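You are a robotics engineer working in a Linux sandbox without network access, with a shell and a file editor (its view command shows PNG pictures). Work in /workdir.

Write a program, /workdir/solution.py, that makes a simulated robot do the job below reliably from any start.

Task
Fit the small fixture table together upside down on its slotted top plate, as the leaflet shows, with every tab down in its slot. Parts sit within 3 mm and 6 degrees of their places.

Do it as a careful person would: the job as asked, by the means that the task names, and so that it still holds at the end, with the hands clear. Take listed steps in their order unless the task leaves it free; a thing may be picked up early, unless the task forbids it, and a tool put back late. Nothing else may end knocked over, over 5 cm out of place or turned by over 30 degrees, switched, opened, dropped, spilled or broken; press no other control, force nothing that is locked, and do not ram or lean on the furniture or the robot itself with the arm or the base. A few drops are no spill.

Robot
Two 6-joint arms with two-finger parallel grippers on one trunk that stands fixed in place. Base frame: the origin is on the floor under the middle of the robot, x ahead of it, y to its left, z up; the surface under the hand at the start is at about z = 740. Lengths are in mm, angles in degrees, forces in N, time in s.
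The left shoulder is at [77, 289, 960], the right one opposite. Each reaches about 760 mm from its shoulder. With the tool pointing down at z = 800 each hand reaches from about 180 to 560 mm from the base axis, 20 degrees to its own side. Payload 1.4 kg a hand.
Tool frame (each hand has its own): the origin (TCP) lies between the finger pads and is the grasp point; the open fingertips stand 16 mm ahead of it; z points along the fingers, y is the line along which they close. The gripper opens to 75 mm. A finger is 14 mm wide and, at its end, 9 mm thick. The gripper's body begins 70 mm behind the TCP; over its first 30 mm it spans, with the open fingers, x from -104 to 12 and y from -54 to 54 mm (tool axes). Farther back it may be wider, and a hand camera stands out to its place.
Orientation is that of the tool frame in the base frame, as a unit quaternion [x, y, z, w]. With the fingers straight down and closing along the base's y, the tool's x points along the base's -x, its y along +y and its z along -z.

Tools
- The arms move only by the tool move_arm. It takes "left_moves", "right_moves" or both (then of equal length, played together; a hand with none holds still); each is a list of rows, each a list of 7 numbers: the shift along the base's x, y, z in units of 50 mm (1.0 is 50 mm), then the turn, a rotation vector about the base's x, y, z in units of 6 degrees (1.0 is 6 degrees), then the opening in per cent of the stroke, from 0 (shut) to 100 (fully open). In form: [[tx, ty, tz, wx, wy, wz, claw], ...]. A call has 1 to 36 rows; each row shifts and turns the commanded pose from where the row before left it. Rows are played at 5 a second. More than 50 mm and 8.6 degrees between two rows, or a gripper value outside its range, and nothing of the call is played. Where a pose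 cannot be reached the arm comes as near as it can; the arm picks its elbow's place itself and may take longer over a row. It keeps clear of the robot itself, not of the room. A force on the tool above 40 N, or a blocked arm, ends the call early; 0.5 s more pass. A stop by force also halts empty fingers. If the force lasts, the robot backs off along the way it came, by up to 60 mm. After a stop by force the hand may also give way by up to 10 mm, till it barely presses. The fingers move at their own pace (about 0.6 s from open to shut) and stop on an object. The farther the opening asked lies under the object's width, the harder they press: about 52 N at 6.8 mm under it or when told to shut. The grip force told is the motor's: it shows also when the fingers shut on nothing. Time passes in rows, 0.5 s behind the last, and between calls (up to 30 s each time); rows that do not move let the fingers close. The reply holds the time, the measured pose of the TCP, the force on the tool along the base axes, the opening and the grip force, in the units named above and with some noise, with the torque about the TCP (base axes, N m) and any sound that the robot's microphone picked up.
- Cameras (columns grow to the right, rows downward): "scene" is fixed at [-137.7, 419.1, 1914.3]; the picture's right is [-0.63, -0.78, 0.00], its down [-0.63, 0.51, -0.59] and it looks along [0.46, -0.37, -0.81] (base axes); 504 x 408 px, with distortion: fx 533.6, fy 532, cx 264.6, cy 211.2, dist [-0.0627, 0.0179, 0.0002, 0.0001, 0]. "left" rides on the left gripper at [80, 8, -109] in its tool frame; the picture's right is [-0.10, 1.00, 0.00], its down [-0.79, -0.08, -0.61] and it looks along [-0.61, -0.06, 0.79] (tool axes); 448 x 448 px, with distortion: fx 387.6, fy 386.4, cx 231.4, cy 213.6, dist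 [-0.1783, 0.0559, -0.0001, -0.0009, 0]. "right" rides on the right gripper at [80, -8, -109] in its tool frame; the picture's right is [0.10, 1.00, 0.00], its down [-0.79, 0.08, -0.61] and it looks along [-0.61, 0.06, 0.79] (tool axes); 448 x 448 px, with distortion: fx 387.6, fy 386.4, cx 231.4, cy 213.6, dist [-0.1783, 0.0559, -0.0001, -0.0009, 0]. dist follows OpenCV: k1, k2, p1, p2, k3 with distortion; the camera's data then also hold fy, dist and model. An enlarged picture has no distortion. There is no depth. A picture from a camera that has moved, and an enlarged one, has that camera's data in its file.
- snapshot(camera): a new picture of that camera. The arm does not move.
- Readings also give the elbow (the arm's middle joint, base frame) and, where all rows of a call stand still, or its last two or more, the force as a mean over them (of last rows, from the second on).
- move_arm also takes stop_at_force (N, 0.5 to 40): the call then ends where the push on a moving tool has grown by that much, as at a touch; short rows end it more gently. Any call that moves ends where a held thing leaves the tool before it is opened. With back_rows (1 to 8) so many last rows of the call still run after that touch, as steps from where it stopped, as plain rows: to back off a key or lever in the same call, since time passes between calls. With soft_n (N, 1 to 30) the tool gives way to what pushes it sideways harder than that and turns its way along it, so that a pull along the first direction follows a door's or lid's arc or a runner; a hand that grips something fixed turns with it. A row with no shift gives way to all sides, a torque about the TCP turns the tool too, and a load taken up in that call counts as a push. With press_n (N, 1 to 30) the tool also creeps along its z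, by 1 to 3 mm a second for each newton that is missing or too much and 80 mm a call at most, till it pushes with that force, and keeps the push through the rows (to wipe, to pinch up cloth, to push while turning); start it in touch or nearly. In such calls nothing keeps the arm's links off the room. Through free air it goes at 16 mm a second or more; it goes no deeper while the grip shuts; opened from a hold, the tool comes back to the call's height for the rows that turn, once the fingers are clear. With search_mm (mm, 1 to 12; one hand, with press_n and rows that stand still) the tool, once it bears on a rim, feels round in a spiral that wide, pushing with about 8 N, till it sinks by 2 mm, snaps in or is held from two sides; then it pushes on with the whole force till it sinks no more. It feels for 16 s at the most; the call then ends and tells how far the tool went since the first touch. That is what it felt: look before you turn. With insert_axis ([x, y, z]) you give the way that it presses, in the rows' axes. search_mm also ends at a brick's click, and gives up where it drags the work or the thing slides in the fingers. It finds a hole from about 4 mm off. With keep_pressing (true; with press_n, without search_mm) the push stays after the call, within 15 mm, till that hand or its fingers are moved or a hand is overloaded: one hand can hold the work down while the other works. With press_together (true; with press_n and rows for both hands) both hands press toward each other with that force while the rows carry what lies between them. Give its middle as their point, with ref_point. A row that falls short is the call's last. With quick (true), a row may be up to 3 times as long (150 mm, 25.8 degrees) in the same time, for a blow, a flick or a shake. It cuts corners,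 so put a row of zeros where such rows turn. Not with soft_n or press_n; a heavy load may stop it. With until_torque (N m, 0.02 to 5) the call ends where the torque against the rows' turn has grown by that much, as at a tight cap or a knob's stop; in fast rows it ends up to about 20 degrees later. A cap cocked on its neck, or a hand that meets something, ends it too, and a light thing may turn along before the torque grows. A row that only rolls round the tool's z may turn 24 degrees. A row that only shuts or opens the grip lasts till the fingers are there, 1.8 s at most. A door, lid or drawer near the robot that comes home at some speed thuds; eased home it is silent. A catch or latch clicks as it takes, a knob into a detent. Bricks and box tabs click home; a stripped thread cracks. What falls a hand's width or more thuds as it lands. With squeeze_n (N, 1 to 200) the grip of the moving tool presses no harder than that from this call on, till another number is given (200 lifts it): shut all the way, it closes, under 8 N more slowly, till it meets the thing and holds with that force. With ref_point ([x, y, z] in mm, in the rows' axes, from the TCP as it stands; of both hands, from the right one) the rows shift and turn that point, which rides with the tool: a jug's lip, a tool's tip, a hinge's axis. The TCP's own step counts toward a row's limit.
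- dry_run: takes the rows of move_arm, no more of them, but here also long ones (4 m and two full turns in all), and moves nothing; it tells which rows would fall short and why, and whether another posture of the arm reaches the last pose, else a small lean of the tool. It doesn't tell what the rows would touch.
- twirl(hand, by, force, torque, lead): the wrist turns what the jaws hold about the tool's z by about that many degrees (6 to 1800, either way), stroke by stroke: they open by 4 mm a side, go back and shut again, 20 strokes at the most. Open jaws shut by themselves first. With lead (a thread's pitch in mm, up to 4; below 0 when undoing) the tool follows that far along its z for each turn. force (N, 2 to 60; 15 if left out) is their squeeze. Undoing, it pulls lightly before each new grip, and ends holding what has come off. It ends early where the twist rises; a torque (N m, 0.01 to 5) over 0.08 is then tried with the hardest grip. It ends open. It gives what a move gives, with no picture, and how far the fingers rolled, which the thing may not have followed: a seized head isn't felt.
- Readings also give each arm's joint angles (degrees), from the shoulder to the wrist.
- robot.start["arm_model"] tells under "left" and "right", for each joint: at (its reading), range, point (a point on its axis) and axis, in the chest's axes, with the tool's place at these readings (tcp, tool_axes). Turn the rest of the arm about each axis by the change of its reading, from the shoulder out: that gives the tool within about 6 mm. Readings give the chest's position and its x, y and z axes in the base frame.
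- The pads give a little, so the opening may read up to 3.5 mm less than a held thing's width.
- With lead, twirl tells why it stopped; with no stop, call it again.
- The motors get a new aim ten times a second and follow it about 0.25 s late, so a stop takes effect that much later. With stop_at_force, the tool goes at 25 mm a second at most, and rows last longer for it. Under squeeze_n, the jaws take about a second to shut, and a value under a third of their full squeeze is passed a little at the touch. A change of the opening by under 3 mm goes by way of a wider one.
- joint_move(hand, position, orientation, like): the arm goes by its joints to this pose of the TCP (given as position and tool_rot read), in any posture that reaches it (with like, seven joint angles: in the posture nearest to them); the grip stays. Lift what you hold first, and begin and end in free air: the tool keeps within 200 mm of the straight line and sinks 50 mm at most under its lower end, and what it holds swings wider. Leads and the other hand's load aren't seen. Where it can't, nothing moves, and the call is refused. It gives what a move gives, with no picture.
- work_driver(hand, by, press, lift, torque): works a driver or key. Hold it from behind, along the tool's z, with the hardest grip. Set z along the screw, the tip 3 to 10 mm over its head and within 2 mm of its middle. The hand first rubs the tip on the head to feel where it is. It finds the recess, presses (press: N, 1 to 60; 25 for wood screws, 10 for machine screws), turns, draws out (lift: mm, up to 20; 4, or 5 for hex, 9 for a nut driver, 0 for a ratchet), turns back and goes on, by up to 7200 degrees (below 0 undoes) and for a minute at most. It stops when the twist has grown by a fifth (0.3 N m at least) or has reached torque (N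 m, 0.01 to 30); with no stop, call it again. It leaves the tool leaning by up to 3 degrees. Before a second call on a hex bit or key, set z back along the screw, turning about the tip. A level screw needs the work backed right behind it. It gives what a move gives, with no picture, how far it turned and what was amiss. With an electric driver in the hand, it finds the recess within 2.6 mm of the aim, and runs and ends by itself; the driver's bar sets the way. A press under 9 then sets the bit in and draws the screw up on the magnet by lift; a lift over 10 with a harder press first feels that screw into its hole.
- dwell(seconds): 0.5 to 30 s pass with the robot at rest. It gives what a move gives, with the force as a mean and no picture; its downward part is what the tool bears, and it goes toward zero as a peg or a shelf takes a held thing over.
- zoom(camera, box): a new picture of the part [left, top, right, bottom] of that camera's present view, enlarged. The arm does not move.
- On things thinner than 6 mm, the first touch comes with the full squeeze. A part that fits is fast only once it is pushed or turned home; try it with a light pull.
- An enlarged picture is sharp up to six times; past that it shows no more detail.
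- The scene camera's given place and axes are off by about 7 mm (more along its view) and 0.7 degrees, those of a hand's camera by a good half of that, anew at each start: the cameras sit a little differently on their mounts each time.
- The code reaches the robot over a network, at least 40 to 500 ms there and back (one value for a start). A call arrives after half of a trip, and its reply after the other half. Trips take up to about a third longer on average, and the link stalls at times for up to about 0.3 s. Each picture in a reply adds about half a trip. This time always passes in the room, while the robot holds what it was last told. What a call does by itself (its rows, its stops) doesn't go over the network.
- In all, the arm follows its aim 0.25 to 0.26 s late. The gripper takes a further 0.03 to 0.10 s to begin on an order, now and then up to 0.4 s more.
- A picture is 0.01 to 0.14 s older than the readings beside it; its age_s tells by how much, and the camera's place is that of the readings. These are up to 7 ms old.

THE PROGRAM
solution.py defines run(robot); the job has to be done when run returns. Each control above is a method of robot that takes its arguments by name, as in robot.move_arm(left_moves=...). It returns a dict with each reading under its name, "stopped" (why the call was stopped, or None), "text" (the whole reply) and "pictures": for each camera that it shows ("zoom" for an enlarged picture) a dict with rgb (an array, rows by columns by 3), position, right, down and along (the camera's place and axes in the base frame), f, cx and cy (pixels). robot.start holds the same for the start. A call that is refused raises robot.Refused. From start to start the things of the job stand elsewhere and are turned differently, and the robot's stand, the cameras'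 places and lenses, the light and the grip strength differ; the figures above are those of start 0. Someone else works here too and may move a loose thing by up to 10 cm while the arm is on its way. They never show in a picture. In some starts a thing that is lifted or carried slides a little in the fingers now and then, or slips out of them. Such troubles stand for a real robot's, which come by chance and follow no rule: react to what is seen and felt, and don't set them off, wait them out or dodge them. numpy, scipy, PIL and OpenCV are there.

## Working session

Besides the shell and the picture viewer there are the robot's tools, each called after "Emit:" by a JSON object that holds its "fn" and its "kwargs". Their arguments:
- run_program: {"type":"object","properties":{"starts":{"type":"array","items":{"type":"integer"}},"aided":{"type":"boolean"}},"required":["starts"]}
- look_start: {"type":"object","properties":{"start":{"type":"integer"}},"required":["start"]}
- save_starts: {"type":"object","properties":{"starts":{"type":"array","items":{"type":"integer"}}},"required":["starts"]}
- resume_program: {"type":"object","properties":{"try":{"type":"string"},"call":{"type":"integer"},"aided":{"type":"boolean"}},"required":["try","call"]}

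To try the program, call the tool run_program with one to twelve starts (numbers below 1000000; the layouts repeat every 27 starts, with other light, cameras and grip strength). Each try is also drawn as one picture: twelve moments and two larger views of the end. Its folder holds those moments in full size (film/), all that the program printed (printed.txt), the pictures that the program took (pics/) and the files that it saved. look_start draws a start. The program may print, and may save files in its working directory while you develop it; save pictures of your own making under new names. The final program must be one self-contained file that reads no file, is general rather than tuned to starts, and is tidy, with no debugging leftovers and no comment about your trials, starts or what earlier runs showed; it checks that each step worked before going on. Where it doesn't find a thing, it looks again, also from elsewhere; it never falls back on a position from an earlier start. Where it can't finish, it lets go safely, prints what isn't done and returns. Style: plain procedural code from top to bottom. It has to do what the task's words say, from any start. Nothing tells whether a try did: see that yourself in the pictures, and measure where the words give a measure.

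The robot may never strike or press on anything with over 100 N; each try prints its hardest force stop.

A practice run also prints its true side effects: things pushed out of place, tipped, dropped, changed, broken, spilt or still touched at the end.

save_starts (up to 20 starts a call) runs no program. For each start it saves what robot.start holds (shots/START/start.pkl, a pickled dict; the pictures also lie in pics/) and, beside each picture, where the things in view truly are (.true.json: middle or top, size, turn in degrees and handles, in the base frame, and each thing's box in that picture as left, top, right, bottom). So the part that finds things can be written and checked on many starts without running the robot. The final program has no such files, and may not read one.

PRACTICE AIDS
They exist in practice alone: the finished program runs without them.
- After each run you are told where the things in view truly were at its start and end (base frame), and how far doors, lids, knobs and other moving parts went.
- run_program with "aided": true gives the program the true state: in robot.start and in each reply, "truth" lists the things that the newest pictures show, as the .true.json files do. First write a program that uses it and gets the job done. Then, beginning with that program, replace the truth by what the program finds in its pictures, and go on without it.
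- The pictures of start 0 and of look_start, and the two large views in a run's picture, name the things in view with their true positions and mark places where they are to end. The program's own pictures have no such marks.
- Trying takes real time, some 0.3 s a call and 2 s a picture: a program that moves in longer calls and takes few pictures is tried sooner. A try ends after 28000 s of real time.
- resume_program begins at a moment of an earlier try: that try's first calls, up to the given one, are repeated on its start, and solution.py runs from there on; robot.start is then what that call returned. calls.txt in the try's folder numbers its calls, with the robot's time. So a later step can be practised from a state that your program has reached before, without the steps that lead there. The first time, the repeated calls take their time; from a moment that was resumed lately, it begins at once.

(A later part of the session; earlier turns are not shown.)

View /workdir/runs/056_start221/film/08_786s.png

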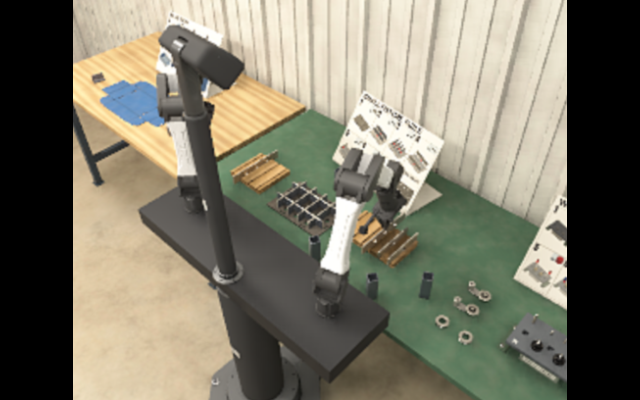

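```bash
cd /workdir; wc -l src/*; cat src/75_fallen.py
```

```text
   243 src/10_base.py
   206 src/20_vision.py
   261 src/25_find.py
    81 src/27_lying.py
   188 src/30_motion.py
   199 src/40_survey.py
   161 src/50_plan.py
   150 src/60_pick.py
   236 src/70_fit.py
   225 src/75_fallen.py
   179 src/80_run.py
  2129 total


# ---------------------------------------------------------------- picking up what has fallen
def nearer_arm(job, place):
    return min(job["arms"], key=lambda arm: np.linalg.norm(place[:2] - arm["points"][0][:2]))


def find_fallen(job, kind, place):
    """Looks round a place for a part that lies. Returns the pose of its upper face, or None."""
    arm = nearer_arm(job, place)
    take_turn(job, arm)
    for back, aside in ((140, 0), (120, 90), (120, -90), (220, 0), (40, 0)):
        T = within_reach(arm, shift(*place[:2], 0, bearing(arm, place)) @ tool_pose(-back, aside, 1000, 0, 2))
        if T is not None:
            travel(job, arm, T, WIDE_OPEN)
            pic = look(job, arm)
            heights = BENCH + width_of(kind) + np.array([3, 21, 43])  # on the bench, on a rack, on the ribs
            guesses = [guess for z in heights for guess in face_guesses(pic, kind, np.r_[place[:2], z], 170)]
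            top, score = best_face(pic, kind, guesses, loose_boxes(job) + fitted_boxes(job))
            NOTE(job, "fallen", pic, inv(pic["camera"]) @ top, face_model(kind), "%.2f" % score, twist(top))
            if score > 0.8:
                return top
    return None


def see_fallen(job, arm, kind, top):
    """The pose of a lying part's upper face, seen from close by; what stands near it is placed anew, too."""
    take_turn(job, arm)
    for headings in ((0, 180), (30, 210), (-30, 150)):
        go_to_view(job, arm, kind, shift(0, 0, 45) @ top, headings)
        pic = look(job, arm)
        see_plate(job, arm, pic)
        for part in job["loose"]:
            if part["seat"] is None and gap([part["pose"][:3, 3]], [box_of(kind, top @ lying(kind))]) < 70:
                pose = find_loose(job, pic, part, part["pose"])
                part["pose"] = part["pose"] if pose is None else pose
        guesses = [top, level(top, top[2, 3])] + face_guesses(pic, kind, top[:3, 3], 60)
        fit, score = best_face(pic, kind, guesses, loose_boxes(job) + fitted_boxes(job))
        NOTE(job, "lying", pic, inv(pic["camera"]) @ fit, face_model(kind), "%.2f" % score, twist(fit))
        if score > 0.75:
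            return fit
    raise Mishap(f"a fallen {kind} can't be made out")


def obstacles(job):
    """The plate, the racks and all parts that stand, as boxes."""
    wood = np.array([80, 11, RACK_TOP - BENCH - BODY - TAB + GROOVE + 1])
    racks = [(level(groove, BENCH), wood) for groove in job["grooves"]]
    plate = (level(job["plate"], BENCH), np.array(PLATE) * [0.5, 0.5, 1])
    return loose_boxes(job) + fitted_boxes(job) + racks + [plate]


def on_tips(tilt):
    """The tool's pose when its fingertips stand on the origin."""
    return tool_pose(0, 0, 0, 0, tilt) @ shift(-6, 0, -16)


def pinches(arm, kind, top):
    """Ways to take a lying part by its two sides: a cost, the tool's pose, the part's pose and the width to hold."""
    for yaw in (0, 180):
        if kind == "leg":
            pose = top @ shift(0, 0, 0, yaw) @ lying(kind)
            yield 0, pose @ grip_pose(kind, LYING_GRIP), pose, LEG
        else:  # near the end that will lie behind the other hand's fingers
            tab = TAB * (abs(PINCH_AT - SHEETS[kind]["tab_at"]) < SHEETS[kind]["tab"] / 2)
            for tilt in (3, 12, 22, 32):
                T = top @ shift(-outward(arm) * PINCH_AT, tab / 2, -THICK, yaw) @ shift(-4, 0, 0) @ on_tips(tilt)
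                yield tilt / 3, T, top @ lying(kind), BODY + tab


def best_pinch(job, kind, top):
    """The best way to take a lying part: its cost, the arm, the tool's and the part's pose, and the width to hold."""
    options = [(np.inf, None)]
    for arm in job["arms"]:
        for cost, T, pose, width in pinches(arm, kind, top):
            between = grid((-10, 6), (-width / 2, width / 2), (8, 8), step=4)
            clear = gap(carry(shift(0, 0, 5) @ T, np.vstack([hand_points(width + 12), between])), obstacles(job))
            room = min(slack(arm, joints_for(arm, shift(0, 0, height) @ T)) for height in (0, 50)) if clear > 1 else 0
            if room > 0:
                options.append((cost + max(0, 15 - room) + 3 * max(0, 5 - clear), arm, T, pose, width))
    return min(options, key=lambda option: option[0])


def drag_clear(job, kind, top):
    """Drags a lying part with the fingertips till it can be taken. Returns about where it should be then."""
    body, boxes = carry(top, face_points(kind)), obstacles(job)
    ways = [top[:3, :2] @ (along, across) for along in (0, -45, 45) for across in range(-44, 45, 4) if along or across]
    options = [(best_pinch(job, kind, shift(*way) @ top), way) for way in ways
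               if all(gap(body + share * way, boxes) > 0 for share in (0.5, 1))]
    options = [(cost + np.linalg.norm(way) / 5, way, rest[1]) for (cost, *rest), way in options if cost < np.inf]
    if not options:
        raise Mishap(f"a fallen {kind} can't be got at")
    _, way, grip = min(options, key=lambda option: option[0])
    spot = top @ shift(0.7 * carry(inv(top), grip[:3, 3] - way)[0], 0, 0)
    touches = [(arm, spot @ shift(0, 0, 0, yaw) @ on_tips(tilt))
               for tilt in (8, 22, 36) for arm in job["arms"] for yaw in (0, 180)]
    arm, T = max(touches, key=lambda touch: min(slack(touch[0], joints_for(*touch)), 12)
                 + 2 * min(gap(carry(touch[1], hand_points(0.0))[::2] + [0, 0, 3], boxes), 6))
    take_turn(job, arm)
    travel(job, arm, shift(0, 0, 25) @ T, 0.0)
    steer(job, arm, [(aim_for(arm, T), 4), (aim_for(arm, T, force=(0, 0, -7)), 3)], rest=1)
    T, along = where(job, arm), way / np.linalg.norm(way)
    length = np.linalg.norm(way) + 4  # the soft arm gives a little
    for pull in range(8):
        aim = aim_for(arm, shift(*(length * along)) @ T, force=pull * along - [0, 0, 7])
        steer(job, arm, [(aim, 3 if pull else 8)], rest=1)
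        NOTE(job, "  drag", None, None, None, way, step_between(T, where(job, arm)))
        if step_between(T, where(job, arm))[:3] @ along > length - 3:
            break
    let_go(job, arm)
    return shift(*way) @ top


def pinch(job, arm, kind, T, pose, width):
    """Takes a lying part by its two sides; for a sheet the fingertips go down to what it lies on."""
    travel(job, arm, shift(0, 0, 45) @ T, width + 12)
    steer(job, arm, [(aim_for(arm, shift(0, 0, 12) @ T), 4)], rest=2)
    settle(job, arm, shift(0, 0, 12) @ T)
    deeper = 0 if kind == "leg" else 5
    low = shift(0, 0, -deeper) @ T
    steer(job, arm, [(aim_for(arm, low), 4), (aim_for(arm, low, force=(0, 0, -0.6 * deeper)), 2)], rest=1)
    NOTE(job, "pinch", None, None, None, step_between(T, where(job, arm)))
    set_claw(job, arm, 0.0)
    NOTE(job, "pinched", None, None, None, step_between(T, where(job, arm)), opening_now(job, arm))
    if not holds(job, arm, width) and (kind == "leg" or not BODY - 4 < opening_now(job, arm) < BODY + TAB + 2):
        raise Mishap(f"the fingers closed on no fallen {kind}")
    off = twist(inv(T) @ where(job, arm)) * [1, 0, 1, 0, 1, 0]
    seen = inv(T @ turn(off) @ true_mount(arm)) @ pose
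    arm["held"] = dict(kind=kind, width=opening_now(job, arm) + 1, move=None, pinched=where(job, arm),
                       taken=seen, seen=seen)


def lay_down(job, arm):
    """Lays a pinched part back where it lay."""
    T = arm["held"]["pinched"]
    travel(job, arm, shift(0, 0, 15) @ T)
    steer(job, arm, [(aim_for(arm, T), 4)], rest=1)
    let_go(job, arm)


def stand_up(job, arm):
    """Turns a pinched leg upright and stands it on the bench."""
    part = dict(kind="leg", pose=where(job, arm) @ in_hand(arm), seat=None, onward=False)
    places = resting_places(job, part)
    places.sort(key=lambda pose: abs(np.linalg.norm(pose[:2, 3] - arm["points"][0][:2]) - 340))
    poses = [pose @ shift(0, 0, 0, yaw) for pose in places[:25] for yaw in (0, 30, 60)]
    goal = handiest([stance(job, arm, part, pose, LYING_GRIP, 3) for pose in poses])
    if goal is None:
        raise Mishap("there is no room to stand a fallen leg up")
    set_down(job, arm, goal)
    job["loose"].append(dict(part, pose=level(where(job, arm) @ in_hand(arm), goal[2, 3])))
    let_go(job, arm)


def see_offered(job, arm, part):
    """Notes the pose of a sheet that the other hand holds out, looking at its free side."""
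    kind, side = part["kind"], -outward(arm)
    flip = shift(0, 0, 0, 90 + 90 * side) @ inv(lying(kind))
    for heading in (40, 30, 20):
        T = level(part["pose"], part["pose"][2, 3]) @ shift(0, 0, 0, side * heading) @ tool_pose(-68, 0, 90, 0, 26)
        travel(job, arm, T, WIDE_OPEN)
        pic = look(job, arm)
        fits = [fit_face(pic, kind, shift(0, 0, up) @ part["pose"] @ shift(along, 0, 0) @ flip, [], 1)
                for up in (-9, 0, 9) for along in (-8, 8)]
        fit, score = max(fits, key=lambda fit: fit[1])
        NOTE(job, "offered", pic, inv(pic["camera"]) @ fit, face_model(kind), "%.2f" % score, twist(inv(part["pose"]) @ fit @ inv(flip)))
        if score > 0.7:
            part["pose"] = fit @ inv(flip)
            return
    raise Mishap(f"a {kind} is not seen in the other hand")


def hand_over(job, giver):
    """Holds a pinched sheet out upright; the other hand takes its upper edge and stands it in a groove or a seat."""
    kind, taker = giver["held"]["kind"], next(arm for arm in job["arms"] if arm is not giver)
    place = HAND_OVER * [1, outward(taker), 1]
    offered = shift(*place, bearing(giver, place) + 90 * outward(giver))
    part = dict(kind=kind, pose=offered, seat=None, onward=False)
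    takes = {key: take if job["arms"][key[0]] is taker and key[1][0] < 36 else (np.inf, None, [])
             for key, take in stances(job, part, offered, 0).items()}
    places = [(pose, None) for pose in resting_places(job, part)]
    places += [(job["plate"] @ seat, seat) for seat in free_seats(job, kind)]
    moves = [dict(best_move(job, part, takes, stances(job, part, pose, 3)), seat=seat) for pose, seat in places]
    move = min(moves, key=lambda move: move["cost"] + 40 * (move["seat"] is not None) + 99 * len(move["blockers"]))
    if move["cost"] == np.inf or move["blockers"]:
        raise Mishap(f"there is no place to stand a fallen {kind} in")
    flip = shift(0, 0, 0, 90 - 90 * outward(giver))
    travel(job, giver, offered @ flip @ inv(in_hand(giver)))
    if not holds(job, giver, giver["held"]["width"]):
        raise Mishap(f"a {kind} has slipped out of the fingers")
    part["pose"], taker["parked"] = where(job, giver) @ in_hand(giver) @ flip, False
    NOTE(job, "OFFER", None, None, None, joints_now(job, giver), opening_now(job, giver), move["grip"], move["goal"][:2, 3], move["seat"] is not None)
    see_offered(job, taker, part)
    pick(job, taker, move)
    giver["held"], T = None, where(job, giver)
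    set_claw(job, giver, BODY + TAB + 16)
    steer(job, giver, [(aim_for(giver, T @ shift(0, 0, -back)), 3) for back in (30, 70)])
    take_turn(job, taker)
    deliver(job, taker, move["seat"], move["goal"])


def pick_up_fallen(job, kind, place):
    """Looks for a fallen part round a place and, if it is there, stands it up again."""
    top, seer = find_fallen(job, kind, place), None
    if top is None:
        return
    job["missed"].append((kind, top[:3, 3]))
    for _ in range(8):
        _, arm, *way = best_pinch(job, kind, top)
        if seer and arm is seer:
            pinch(job, arm, kind, *way)
            return stand_up(job, arm) if kind == "leg" else hand_over(job, arm)
        if seer and not arm:
            top = drag_clear(job, kind, top)
            arm = best_pinch(job, kind, top)[1]
        seer = arm or nearer_arm(job, top[:3, 3])
        top = see_fallen(job, seer, kind, top)
    raise Mishap(f"a fallen {kind} can't be dragged clear")


def look_for_fallen(job, kinds):
    """Searches where parts of these kinds were last missed, as long as one is lacking."""
    for kind, place in job["missed"][::-1][:4]:
        if kind in kinds and kind in lacking(job):
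            pick_up_fallen(job, kind, place)
```

```bash
cd /workdir; cat src/80_run.py; cat dev/x_res.py; cat dev/x_drop3.py; cat dev/mk.sh
```

```text
# ---------------------------------------------------------------- the job
def deliver(job, arm, seat, goal):
    """Brings the held part into a seat, or without one to a resting place, and lets go."""
    move = arm["held"]["move"]
    if seat is None:
        set_down(job, arm, goal)
    else:
        fit_in(job, arm, seat, goal)
    job["loose"].append(dict(move["part"], pose=level(where(job, arm) @ in_hand(arm), goal[2, 3]), seat=seat,
                             onward=move["onward"], side=arm["side"]))
    let_go(job, arm)


def carry_out(job, move):
    arm, job["move"] = move["arm"], move
    NOTE(job, "MOVE", None, None, None, move["part"]["kind"], arm["side"], move["grip"], move["source"][:2, 3], move["goal"][:2, 3], "seat" * (move["seat"] is not None), "onward" * move["onward"])
    take_turn(job, arm)
    inspect(job, arm, move["part"], move["source"])
    pick(job, arm, move)
    deliver(job, arm, move["seat"], move["goal"])
    job["move"] = None


def is_down(job, part, pose):
    """Whether a part that is seen at this pose, if at all, is all the way down in its seat."""
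    kind, seat = part["kind"], job["plate"] @ part["seat"]
    return pose is not None and height_of(kind, offset_of(kind, pose, face(seat, pose, kind))) < 2.5


def check_seat(job, part):
    """Looks whether a part that stands in its seat is all the way down, and fits it anew if it isn't."""
    arm, kind, seat = job["arms"][HANDS.index(part["side"])], part["kind"], part["seat"]
    take_turn(job, arm)
    inspect(job, arm, part, face(job["plate"] @ seat, part["pose"], kind))
    if is_down(job, part, part["pose"]):
        strike_off(job, part)
        job["fitted"].append(part)
        return
    move = best_move(job, part, stances(job, part, part["pose"], 0), stances(job, part, job["plate"] @ seat, 0))
    if move["cost"] == np.inf or move["blockers"]:
        raise Mishap(f"a {kind} stands high in its seat and can't be gripped")
    carry_out(job, dict(move, seat=seat))


def missing(job):
    """The kinds of the parts that are still to be fitted, in their order."""
    fitted = [part["kind"] for part in job["fitted"]]
    return [kind for kind in KINDS for _ in range(len(seats_of(kind)) - fitted.count(kind))]


def check_all(job):
    """Looks over the whole table; parts that aren't seen to be down count as loose again."""
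    doubtful = list(job["fitted"])
    for arm, heading in itertools.product(sorted(job["arms"], key=lambda arm: arm["parked"]), (0, -35, 35)):
        middle = job["plate"][:3, 3]
        T = within_reach(arm, shift(*middle[:2], 0, bearing(arm, middle) + heading) @ tool_pose(-70, 0, 955, 0, 5))
        if doubtful and T is not None:
            take_turn(job, arm)
            travel(job, arm, T, WIDE_OPEN)
            pic = look(job, arm)
            if see_plate(job, arm, pic):
                doubtful = [part for part in doubtful
                            if not is_down(job, part, find_in_seat(job, pic, part["kind"], part["seat"]))]
                NOTE(job, "CHECK", None, None, None, len(doubtful))
    job["fitted"] = [part for part in job["fitted"] if all(part is not other for other in doubtful)]
    job["loose"] += doubtful


def put_back(job, arm):
    """Stands the held part on a resting place: a leg where it came from, if that is one, else on the handiest."""
    move = arm["held"]["move"]
    part, goal = move["part"], move["part"]["pose"]
    if part["kind"] != "leg" or part["seat"] is not None:
        places = sorted(resting_places(job, part), key=lambda pose: np.linalg.norm(pose[:3, 3] - goal[:3, 3]))
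        goal = handiest([stance(job, arm, part, pose, move["grip"], 0) for pose in places[:12]])
    arm["held"]["move"] = dict(move, onward=False)
    if goal is None:
        deliver(job, arm, move["seat"], move["goal"])
    else:
        deliver(job, arm, None, goal)


def recover(job):
    """Gets the hands empty after a mishap, and notes what has to be looked for or done in another way."""
    move, job["move"], job["stale"], slipped = job["move"], None, True, None
    for arm in sorted(job["arms"], key=lambda arm: bool(arm["held"])):
        if arm["held"] and not holds(job, arm, arm["held"]["width"]):
            job["missed"].append((arm["held"]["kind"], where(job, arm)[:3, 3]))
            arm["held"], slipped = None, arm
        if not arm["held"] and not arm["parked"]:
            let_go(job, arm)
        elif arm["held"]:
            take_turn(job, arm)
            if arm["held"]["move"]:
                put_back(job, arm)
            else:
                lay_down(job, arm)
    if move and slipped:  # it may still stand where it was taken or where it was to go
        away = [np.linalg.norm(where(job, slipped)[:2, 3] - move[end][:2, 3]) for end in ("source", "goal")]
        arrived = dict(pose=move["goal"], seat=move["seat"], onward=move["onward"], side=slipped["side"])
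        part = dict(move["part"], **arrived) if away[1] < away[0] else move["part"]
        inspect(job, slipped, part, part["pose"])
        job["loose"].append(part)
        job["stale"] = False
    elif move:
        job["failed"].append((move["part"]["kind"], move["arm"]["side"], move["grip"]))


def take_step(job):
    """Does the next thing that the job needs."""
    if job["stale"]:
        look_for_fallen(job, SHEETS)
        survey(job)
        job["stale"] = False
        look_for_fallen(job, KINDS)
    kind = missing(job)[0]
    standing = [part for part in job["loose"]
                if part["kind"] == kind and part["seat"] is not None and not part["onward"]]
    if standing:
        check_seat(job, standing[0])
    else:
        carry_out(job, next_move(job, kind))


def withdraw(job):
    """Lowers what a hand still holds till it rests, lets go, and takes both hands away."""
    for arm in sorted(job["arms"], key=lambda arm: not arm["held"]):
        if arm["held"] and holds(job, arm, arm["held"]["width"]):
            T = where(job, arm)
            for drop in range(10, int((T @ in_hand(arm) @ foot_of(arm["held"]["kind"]))[2, 3] - BENCH) + 20, 10):
                steer(job, arm, [(aim_for(arm, shift(0, 0, -drop) @ T), 3)])
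                if where(job, arm)[2, 3] > T[2, 3] - drop + 15:
                    break
        if arm["opening"] == 0:
            let_go(job, arm)
        park(job, arm)


def new_job(robot):
    """All that is known of the job; poses are in the base frame, seats in the plate's."""
    return dict(robot=robot, reply=robot.start, arms=[make_arm(robot.start, side) for side in HANDS],
                plate=None,  # the plate's pose
                loose=[], fitted=[],  # the parts
                grooves=[], bare=[],  # where sheets and legs can be set down
                missed=[], failed=[],  # where parts were lost, and the grips that failed
                berth=11,  # how closely the hand may pass a loose leg
                move=None,  # the move under way
                stale=True, surveys=0)  # whether a survey is due, and how many there were


def work(job):
    setbacks, troubled, checked = [], False, False
    for _ in range(90):
        try:
            if troubled:
                recover(job)
                troubled = False
            if setbacks.count(len(job["fitted"])) > 6:
                break
            if missing(job):
                take_step(job)
            elif not checked:
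                check_all(job)
                checked = True
            else:
                break
        except (Mishap, ValueError, job["robot"].Refused) as mishap:
            print(f"{job['reply']['t']:.0f} s: {mishap}")
            NOTE(job, "MISHAP", None, None, None, mishap)
            setbacks, troubled = setbacks + [len(job["fitted"])], True
            if setbacks.count(len(job["fitted"])) > 9:
                break
    try:
        withdraw(job)
    except (Mishap, job["robot"].Refused) as mishap:
        print(f"The hands could not be taken away: {mishap}")
    print("Not fitted: " + ", ".join(missing(job)) if missing(job) else "The table is put together.")
def run(robot):
    job=load(Counting(robot),'/workdir/runs/RUN/states/CALL.pkl')
    job['missed']=[]
    for a in job['arms']: a['aim']=joints_now(job,a)
    try:
        kind,place=WHAT
        job['loose']=[p for p in job['loose'] if not(p['kind']==kind and np.linalg.norm(p['pose'][:2,3]-place[:2])<RAD)]
        pick_up_fallen(job,kind,np.array(place,float))
        if kind=='leg':
            p=job['loose'][-1]; inspect(job,[a for a in job['arms'] if not a['parked']][0],p,p['pose'])
        elif job['loose'][-1]['seat'] is not None: check_seat(job,job['loose'][-1])
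    except Mishap as e:
        say('MISHAP',e); print(e)
    finally:
        save(job); dump()
ONPLATE=0.25; STOP=False; NOFORCE=0
class Done(Exception): pass
_next_move=next_move; DROPPED=[]
def forced(job):
    rng=np.random.default_rng(int(job['robot'].start['pictures']['scene']['rgb'].sum())%100000)
    kind=KINDSET[rng.integers(len(KINDSET))]
    parts=[p for p in job['loose'] if p['kind']==kind]; rng.shuffle(parts)
    for part in parts:
        st=stances(job,part,part['pose'],0); move=best_move(job,part,st,st)
        if move['cost']<15 and not move['blockers']: break
    arm=move['arm']; job['move']=move
    take_turn(job,arm); inspect(job,arm,part,move['source']); pick(job,arm,move); goal=part['pose']; s=rng.choice([-1,1])
    onplate=rng.random()<ONPLATE
    if onplate:
        T=face(shift(*(job['plate'][:2,3]+rng.uniform(-50,50,2)),830 if kind=='leg' else 782,rng.uniform(0,180)),part['pose'],kind)
        if slack(arm,joints_for(arm,tool_for(arm,T,(0,0,25,0,0,0))))>3: goal=T; travel(job,arm,tool_for(arm,goal,(0,0,25,0,0,0)))
    if kind=='leg':
        a=rng.uniform(0,6.28); off=(0,0,22,42*np.cos(a),42*np.sin(a),0)
    else: off=(0,-5*s,18,12*s,0,0)
    feel(job,arm,goal,((0,0,22,0,0,0),FREE,4),(off,FREE,5),(off,FREE,2))
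    say('FORCED',kind,arm['side'],goal[:2,3].round(),np.round(off),onplate)
    held,arm['held']=arm['held'],None; set_claw(job,arm,width_of(kind)*1.6+20); steer(job,arm,[(joints_for(arm,shift(0,0,50)@where(job,arm)),4)])
    set_claw(job,arm,0.0); arm['held']=held
    raise Mishap('forced drop')
def next_move(job,kind):
    if not DROPPED and kind==WHEN: DROPPED.append(1); forced(job)
    if DROPPED and STOP: raise Done
    return _next_move(job,kind)
_puf=pick_up_fallen
def pick_up_fallen(job,kind,place):
    os.makedirs('states',exist_ok=True); save(job,'states/%d'%NCALL[0]); say('---- call',NCALL[0],'FALLEN',kind,place.round(),'pics',len(LOG)); return _puf(job,kind,place)
def _run(robot):
    job=new_job(Counting(robot))
    try: work(job)
    except Done:
        say('DONE',[(p['kind'],p['pose'][:2,3].round()) for p in job['loose']]); withdraw(job); print("lacking",lacking(job))
    finally:
        save(job); dump()
def run(robot):
    global KINDSET,WHEN
    rng=np.random.default_rng(int(robot.start['pictures']['left']['rgb'].sum())%100000)
    WHEN=['long rib','cross rib','cross rib','long apron','short apron','leg','leg'][rng.integers(7)]; KINDSET=[WHEN]
    if abs(robot.start['left_position'][0]-NOFORCE)<0: WHEN=None
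    return _run(robot)
cat /workdir/src/[1-8]*.py /workdir/dev/hooks.py /tmp/x.py > /workdir/solution.py
```

```bash
cd /workdir; cat src/10_base.py src/30_motion.py
```

```text
"""Fits the fixture table together upside down on its slotted top plate.

The hand cameras find the plate and the parts, and the plate serves to learn the errors of both arms.
In the leaflet's order each part is looked at, taken, felt into its seat with the soft joints, and looked
at again to see that it is all the way down. A part that has slipped or fallen is found and stood up again.
Lengths are in mm, angles in degrees, forces in N; a pose is a 4 x 4 matrix.
"""
import itertools
import re
from functools import lru_cache

import cv2
import numpy as np
from scipy.ndimage import gaussian_filter1d, map_coordinates
from scipy.optimize import least_squares, linear_sum_assignment
from scipy.spatial.transform import Rotation

# ---------------------------------------------------------------- the kit (mm)
# Plate frame: origin in the middle of its upper face, y along its long side.
# Sheet frame: origin in the middle of the upper edge, x along the sheet, z up.
# Leg frame: origin in the middle of the upper rim.
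BENCH = 740.0
PLATE = (170.0, 250.0, 6.0)
THICK, BODY, TAB, SLOT = 4.8, 35.5, 5.5, 5.2
RACK_TOP, GROOVE = BENCH + 47.5, 13.5  # the upper edge of a sheet in its rack, and how deep it stands in it
LEG, LEG_HIGH, LEG_WALL = 32.0, 90.0, 2.5
RIB_X, APRON_X, END_Y = 38.65, 76.06, 116.11
CROSS_Y = (-78.67, -26.22, 26.22, 78.67)
CELL_X, CELL_Y, HOLE_Y, HOLE_R = 57.35, 97.39, 52.45, 8.05
SHEETS = {
    "long rib": dict(length=227.0, tab_at=HOLE_Y, tab=22.0, notches=CROSS_Y,
                     places=[(x, 0.0, 90.0) for x in (-RIB_X, RIB_X)]),
    "cross rib": dict(length=147.0, tab_at=CELL_X, tab=16.0, notches=(),
                      places=[(0.0, y, 0.0) for y in CROSS_Y]),
    "long apron": dict(length=227.0, tab_at=HOLE_Y, tab=30.0, notches=(),
                       places=[(x, 0.0, 90.0) for x in (-APRON_X, APRON_X)]),
    "short apron": dict(length=157.0, tab_at=24.05, tab=24.0, notches=(),
                        places=[(0.0, y, 0.0) for y in (-END_Y, END_Y)]),
}
HOLES = np.array([(x, y) for x in (-CELL_X, 0, CELL_X) for y in (-HOLE_Y, 0, HOLE_Y)]
                 + [(0, -CELL_Y), (0, CELL_Y)])
KINDS = [*SHEETS, "leg"]  # in the leaflet's order
MASS = {"long rib": 0.3, "cross rib": 0.2, "long apron": 0.29, "short apron": 0.21, "leg": 0.2}

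HANDS = ("left", "right")
WIDE_OPEN = 75.0
JOINTS = [0, 1, 3, 4, 5, 6]
STIFFNESS = np.array([80.0, 80.0, 80.0, 10.0, 10.0, 10.0])  # of the joints, N m / rad
BENT = 44.0  # an elbow that is straighter than this has to move slowly for the readings to hold
# Ways to grip: how far the hand leans over the part, and how far from its middle it holds it.
GRIPS = [(tilt, 0.0) for tilt in (5, 12, 20, 28, 35, 42, 48)]
LONG_GRIPS = GRIPS[:5] + [(tilt, HOLE_Y) for tilt in (20, 28, 35, 42, 48)]
LYING_GRIP = (-50, 0.0)  # for a leg that lies: the hand leans back once the leg stands
PINCH_AT = 55.0  # how far from its middle a sheet that lies is taken
HAND_OVER = np.array([385.0, 195.0, 940.0])  # where the left hand takes a sheet from the right one
TRAVEL_HEIGHT = BENCH + 125.0
STAND = (180.0, 470.0, 872.0)  # the front, side and top of the room that a hand can't enter
# Sections of a finger: tool z, its x from and to, and its thickness.
FINGER = np.array([(-62, -103, 7, 29), (-45, -80, 7, 24), (-25, -52, 6, 15), (-10, -35, 6, 9),
                   (0, -24, 6, 7), (16, -7, 6, 3)])
FINGERTIPS = np.array([(6.0, -39.0, 16.0), (6.0, 39.0, 16.0)])


class Mishap(Exception):
    """A step did not go as it should."""


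# ---------------------------------------------------------------- poses
def turn(x):
    """Pose from a shift (mm) and a rotation vector (degrees)."""
    T = np.eye(4)
    T[:3, :3] = cv2.Rodrigues(np.radians(np.array(x[3:6], float)))[0]
    T[:3, 3] = x[:3]
    return T


def shift(x, y, z, yaw=0.0):
    return turn([x, y, z, 0, 0, yaw])


def twist(T):
    """Shift and rotation vector of a pose."""
    return np.r_[T[:3, 3], Rotation.from_matrix(T[:3, :3]).as_rotvec(degrees=True)]


def inv(T):
    out = np.eye(4)
    out[:3, :3] = T[:3, :3].T
    out[:3, 3] = -T[:3, :3].T @ T[:3, 3]
    return out


def carry(T, points):
    return np.asarray(points, float) @ T[:3, :3].T + T[:3, 3]


def yaw_of(T):
    return np.degrees(np.arctan2(T[1, 0], T[0, 0]))


def level(T, z):
    """The pose T set upright at the height z."""
    return shift(T[0, 3], T[1, 3], z, yaw_of(T))


def grid(*sides, step=7.0):
    """Points that fill a box given by the two ends of each of its sides."""
    ticks = [np.linspace(a, b, int(np.ceil((b - a) / step)) + 1) for a, b in sides]
    return np.stack(np.meshgrid(*ticks), -1).reshape(-1, 3)


def frame(axes, origin):
    T = np.eye(4)
    u, _, vt = np.linalg.svd(np.column_stack(axes))
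    T[:3, :3] = u @ vt
    T[:3, 3] = origin
    return T


def tool_pose(x, y, z, yaw=0.0, tilt=0.0):
    """Fingers down, leaning by tilt towards the heading yaw; they close across it."""
    return shift(x, y, z, yaw) @ turn([0, 0, 0, 0, 180 - tilt, 0])


def read_pose(reply, side):
    T = np.eye(4)
    T[:3, :3] = Rotation.from_quat(reply[side + "_tool_rot"]).as_matrix()
    T[:3, 3] = reply[side + "_position"]
    return T


def camera_pose(pic):
    return frame([pic["right"], pic["down"], pic["along"]], pic["position"])


# ---------------------------------------------------------------- arm model
# Unknown errors of an arm: joint zeros, give of the joints under load, place of the arm's base,
# seat of the camera. The numbers are how large each is expected to be (degrees and mm).
ERROR_SPREAD = np.r_[[2.5] * 6, [1.5] * 4, 5, 5, 3, 0.5, 0.5, 0.5, 2.5, 2.5, 5.5, 0.3, 0.3, 0.3]


def make_arm(start, side):
    model, chest = start["arm_model"][side], np.array(start["chest position"])
    axes = np.array(model["axis"])[JOINTS]
    pose = read_pose(start, side)
    arm = dict(side=side, at=np.array(model["at"])[JOINTS], range=np.array(model["range"])[JOINTS],
               points=np.array(model["point"])[JOINTS] + chest,
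               axes=axes / np.linalg.norm(axes, axis=1)[:, None],
               home=frame(model["tool_axes"], model["tcp"] + chest),
               mount=inv(pose) @ camera_pose(start["pictures"][side]),
               opening=WIDE_OPEN, errors=np.zeros(len(ERROR_SPREAD)), sights=[], tips=None, held=None, parked=False)
    arm["aim"] = inverse(arm, pose)
    return arm


def forward(arm, q):
    """Tool pose as read, and a point and the axis of each joint, at the joint angles q."""
    M, points, axes = np.eye(4), [], []
    for p, w, angle in zip(arm["points"], arm["axes"], np.radians(q - arm["at"])):
        points.append(M[:3, :3] @ p + M[:3, 3])
        axes.append(M[:3, :3] @ w)
        E = np.eye(4)
        E[:3, :3] = cv2.Rodrigues(w * angle)[0]
        E[:3, 3] = p - E[:3, :3] @ p
        M = M @ E
    return M @ arm["home"], np.array(points), np.array(axes)


def inverse(arm, T):
    """Joint angles at which the tool is read at T, with the elbow up, or None."""
    heading, sign = bearing(arm, carry(T, [-44, 0, -200])), arm["axes"][0][2]
    roll = (heading - yaw_of(T)) % 360 - 180
    q = np.array([sign * heading, 45, 65, 65, 90, sign * np.clip(roll, -115, 115)])
    for _ in range(20):
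        F, points, axes = forward(arm, q)
        miss = np.r_[T[:3, 3] - F[:3, 3], 200 * cv2.Rodrigues(T[:3, :3] @ F[:3, :3].T)[0][:, 0]]
        if np.abs(miss).max() < 0.02:
            return q
        J = np.vstack([np.cross(axes, F[:3, 3] - points).T, 200 * axes.T])
        step = np.degrees(np.linalg.solve(J.T @ J + 25 * np.eye(6), J.T @ miss))
        q = q + step * min(1, 20 / np.abs(step).max())
        q[2] = max(q[2], 15)
    return None


def bearing(arm, point):
    """The heading from the arm's base to a point."""
    way = np.asarray(point)[:2] - arm["points"][0][:2]
    return np.degrees(np.arctan2(way[1], way[0]))


def joint_load(arm, q):
    """How much the hand and what it holds weigh on the four middle joints."""
    T, points, axes = forward(arm, q)
    mass = MASS[arm["held"]["kind"]] if arm["held"] else 0.0
    levers = [np.cross(carry(T, c) - points, [0, 0, -1]) for c in ([-44, 0, -120], [0, 0, 10])]
    return ((levers[0] + 0.25 * mass * levers[1]) * axes).sum(1)[1:5] / 400


def model_pose(arm, q, load, errors):
    give = np.r_[0, (errors[6:10] + [0.5, 2, 2, 0.5]) * load, 0]
    base = shift(*arm["points"][0])
    return base @ turn(errors[10:16]) @ inv(base) @ forward(arm, q + errors[:6] + give)[0]


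def true_pose(arm, q):
    """Where the tool truly is when its joints read q."""
    return model_pose(arm, q, joint_load(arm, q), arm["errors"])


def true_mount(arm):
    return arm["mount"] @ turn(arm["errors"][16:])


def joints_for(arm, T):
    """What the joints have to read for the tool to be truly at T, or None."""
    q = inverse(arm, shift(*(20 * (arm["points"][1] - T[:3, 3]) / np.linalg.norm(arm["points"][1] - T[:3, 3]))) @ T)
    for _ in range(3):
        if q is not None:
            q = inverse(arm, forward(arm, q)[0] @ inv(true_pose(arm, q)) @ T)
    return q


def off_stand(T):
    """How far the camera and the fingers are, at the tool pose T, from the room that the robot keeps for its stand."""
    x, y, z = carry(T, [(87, 0, -119), (0, 45, -30), (0, -45, -30)]).T
    return np.max([x - STAND[0], np.abs(y) - STAND[1], z - STAND[2]], 0).min()


def slack(arm, q):
    """How far the arm is from its limits (degrees or mm): the joints' ends, a stretched elbow, the robot itself."""
    if q is None:
        return -99.0
    low = np.maximum(arm["range"][:, 0], [-180, -180, 25, -180, -180, -180])
    T, points, _ = forward(arm, q)
    shoulder = np.linalg.norm(carry(T, [90, 0, -120]) - points[1]) - 74
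    return min((q - low).min(), (arm["range"][:, 1] - q).min(), shoulder, off_stand(T))


def at_ease(arm, T):
    """Whether the arm holds the tool pose T with room to spare and a well bent elbow."""
    q = joints_for(arm, T)
    return slack(arm, q) > 4 and q[2] > BENT - 5


# ---------------------------------------------------------------- room for the hand
@lru_cache
def hand_points(opening):
    """Points on the fingers, the gripper's body and the camera, in the tool's frame."""
    points = [grid((-104, 12), (-54, 54), (-62, -62), step=12), grid((72, 102), (-21, 21), (-134, -104), step=10),
              grid((12, 72), (-8, 8), (-112, -112), step=12)]
    for z in np.linspace(FINGER[0, 0], FINGER[-1, 0], 20):
        back, front, thick = (np.interp(z, FINGER[:, 0], FINGER[:, i]) for i in (1, 2, 3))
        finger = grid((back, front), (opening / 2, opening / 2 + thick), (z, z))
        points += [finger, finger * [1, -1, 1]]
    return np.vstack(points)


def part_points(kind):
    """Points on a part, in its own frame."""
    if kind == "leg":
        return grid((-LEG / 2, LEG / 2), (-LEG / 2, LEG / 2), (-LEG_HIGH, 0), step=16)
    return grid((-SHEETS[kind]["length"] / 2, SHEETS[kind]["length"] / 2), (0, 0), (-BODY - TAB, 0), step=10)


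def gap(points, boxes):
    """The least distance from the points to the boxes."""
    return min([np.linalg.norm(np.maximum(np.abs(carry(inv(T), points)) - half, 0), axis=1).min()
                for T, half in boxes] + [np.inf])


def in_hand(arm):
    """The held part's pose in the tool's frame."""
    return true_mount(arm) @ arm["held"]["seen"]


def way_up(arm, T, points):
    """Joint angles from the tool pose T straight up, till these points are above all things or the reach ends."""
    way, rise = [], TRAVEL_HEIGHT - carry(T, points)[:, 2].min()
    for height in np.linspace(0, rise, int(rise // 25) + 2) if rise > 0 else [0]:
        q = joints_for(arm, shift(0, 0, height) @ T)
        if way and (slack(arm, q) < 0 or height > 55 and (q[2] < BENT - 8 or q[3] > 83)):
            break
        way.append(q)
    return way


def lifted(arm, q, points):
    """The joint angles q with the shoulder raised till these points are above all things."""
    q = q.copy()
    while carry(true_pose(arm, q), points)[:, 2].min() < TRAVEL_HEIGHT - 2 and q[1] > -30:
        q[1], q[3] = q[1] - 1, max(q[3], min(q[3] + 1, 82))
    return q


# ---------------------------------------------------------------- moving
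def play(job, arm, rows):
    """Plays rows of [shift in mm, turn in degrees] with the arm's present opening."""
    claw, shortfalls = min(100.0, 100 * arm["opening"] / WIDE_OPEN), 0
    rows = [[*map(float, np.array(row) / [50, 50, 50, 6, 6, 6]), float(claw)] for row in rows]
    while rows:
        reply = job["reply"] = job["robot"].move_arm(**{arm["side"] + "_moves": rows[:36]})
        short = re.search(r"\(row (\d+): .*short by", reply["text"])  # such a row ends its call
        shortfalls += bool(short)
        if short: NOTE(job, "SHORT", None, None, None, reply["text"][short.start():short.end() + 25], len(rows), joints_now(job, arm))
        if reply["stopped"] or shortfalls > 2:
            arm["aim"] = joints_now(job, arm)
            raise Mishap(f"the {arm['side']} arm was stopped: {reply['stopped'] or 'out of reach'}")
        rows = rows[int(short[1]) if short else 36:]


def joints_now(job, arm):
    q = inverse(arm, read_pose(job["reply"], arm["side"]))
    return np.array(job["reply"][arm["side"] + "_joint angles"])[JOINTS] if q is None else q


def where(job, arm):
    """The tool's true pose now."""
    return true_pose(arm, joints_now(job, arm))


def opening_now(job, arm):
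    return job["reply"][arm["side"] + "_gripper_width"]


def step_between(A, B):
    return np.r_[B[:3, 3] - A[:3, 3], twist(B @ inv(A))[3:]]


def steer(job, arm, keys, rest=0, speed=40):
    """Takes the joints' aim through the keys: joint angles, each with the least number of rows to spend on it."""
    rows, last = [], forward(arm, arm["aim"])[0]
    for q, count in keys:
        start = arm["aim"]
        count = max(count, int(abs(min(q[2], BENT) - min(start[2], BENT)) / 1.3))
        while True:
            poses = [last] + [forward(arm, start + (q - start) * (i + 1) / count)[0] for i in range(count)]
            steps = np.array([step_between(A, B) for A, B in zip(poses, poses[1:])])
            if (np.linalg.norm(steps.reshape(-1, 2, 3), axis=2) <= [speed, 8.4]).all():
                break
            count += 1
        rows += list(steps)
        arm["aim"], last = q, poses[-1]
    play(job, arm, rows + [np.zeros(6)] * rest)


def loaded(arm, q, force=(0, 0, 0), at=(0, 0, 0), torque=(0, 0, 0)):
    """The aim at which the soft joints rest at q, carry the held part and push with a force at a point of it."""
    T, points, axes = forward(arm, q)
    part, mass = (T @ in_hand(arm), MASS[arm["held"]["kind"]]) if arm["held"] else (T, 0.0)
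    torques = axes @ torque
    for point, push in (((0, 0, -18), (0, 0, 9.81 * mass)), (at, force)):
        torques = torques + np.cross(axes, (carry(part, point) - points) / 1000) @ push
    return q + np.degrees(torques / STIFFNESS)


def aim_for(arm, T, **push):
    q = joints_for(arm, T)
    if slack(arm, q) < -3:
        raise Mishap(f"a pose is out of the {arm['side']} arm's reach")
    return loaded(arm, q, **push)


def settle(job, arm, T, gain=0.6):
    """Learns from an arm that rests in free air how far its aim has to lead for the tool to be at T."""
    arm["aim"] = arm["aim"] - gain * (joints_for(arm, T) - joints_now(job, arm))


def travel(job, arm, T, opening=None):
    """Up, across above all things, and straight down to the tool pose T; the fingers take a new opening up there."""
    opening = arm["opening"] if opening is None else opening
    points = hand_points(max(opening, opening_now(job, arm)))[::3]
    if arm["held"]:
        points = np.vstack([points, carry(in_hand(arm), part_points(arm["held"]["kind"]))])
    aim_for(arm, T)
    up, down = way_up(arm, where(job, arm), points), way_up(arm, T, points)[::-1]
    up[0] = joints_now(job, arm)
    count = int(np.abs(down[0] - up[-1]).max() // 7) + 2
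    across = [lifted(arm, q, points) for q in np.linspace(up[-1], down[0], count)]
    keys = [(loaded(arm, q), 1) for q in up[1:] + across + down]
    if arm["held"]:
        keys[0], keys[-1] = (keys[0][0], 3), (keys[-1][0], 3)
    if opening != arm["opening"] and len(up) > 1:
        steer(job, arm, keys[:len(up)])
        keys = keys[len(up):]
    arm["opening"] = opening
    steer(job, arm, keys, rest=1 if down[-1][2] > BENT else 6)
    if np.abs(step_between(T, where(job, arm)) / [1, 1, 1, .4, .4, .4]).max() > 12: NOTE(job, "LAG", None, None, None, step_between(T, where(job, arm)))
    if (np.abs(step_between(T, where(job, arm))) > np.repeat([35, 12], 3)).any():
        arm["aim"] = joints_now(job, arm)
        raise Mishap(f"the {arm['side']} arm did not get to its place")
    settle(job, arm, T)


def set_claw(job, arm, opening):
    arm["opening"] = opening
    play(job, arm, [np.zeros(6)])


def outward(arm):
    return 1 if arm["side"] == "left" else -1


def fan_pose(arm, heading, radius, z, tilt):
    """A tool pose at this distance from the arm's base, facing away from it; the heading counts outward."""
    return shift(*arm["points"][0][:2], 0, outward(arm) * heading) @ tool_pose(radius, 0, z, 0, tilt)


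def park(job, arm):
    if not arm["parked"]:
        travel(job, arm, fan_pose(arm, 40, 260, 980, 0))
    arm["parked"] = True


def take_turn(job, arm):
    """Gets the other arm out of this one's way."""
    for other in job["arms"]:
        if other is not arm:
            park(job, other)
    arm["parked"] = False


def look(job, arm):
    """A picture from the hand, with the joints' readings and the camera's pose by the arm's model."""
    pic = job["robot"].snapshot(camera=arm["side"])["pictures"][arm["side"]]
    prepare(pic, arm, opening_now(job, arm))
    pic["side"], pic["joints"] = arm["side"], inverse(arm, camera_pose(pic) @ inv(arm["mount"]))
    if pic["joints"] is None:
        pic["joints"] = joints_now(job, arm)
    pic["camera"] = true_pose(arm, pic["joints"]) @ true_mount(arm)
    return pic
```

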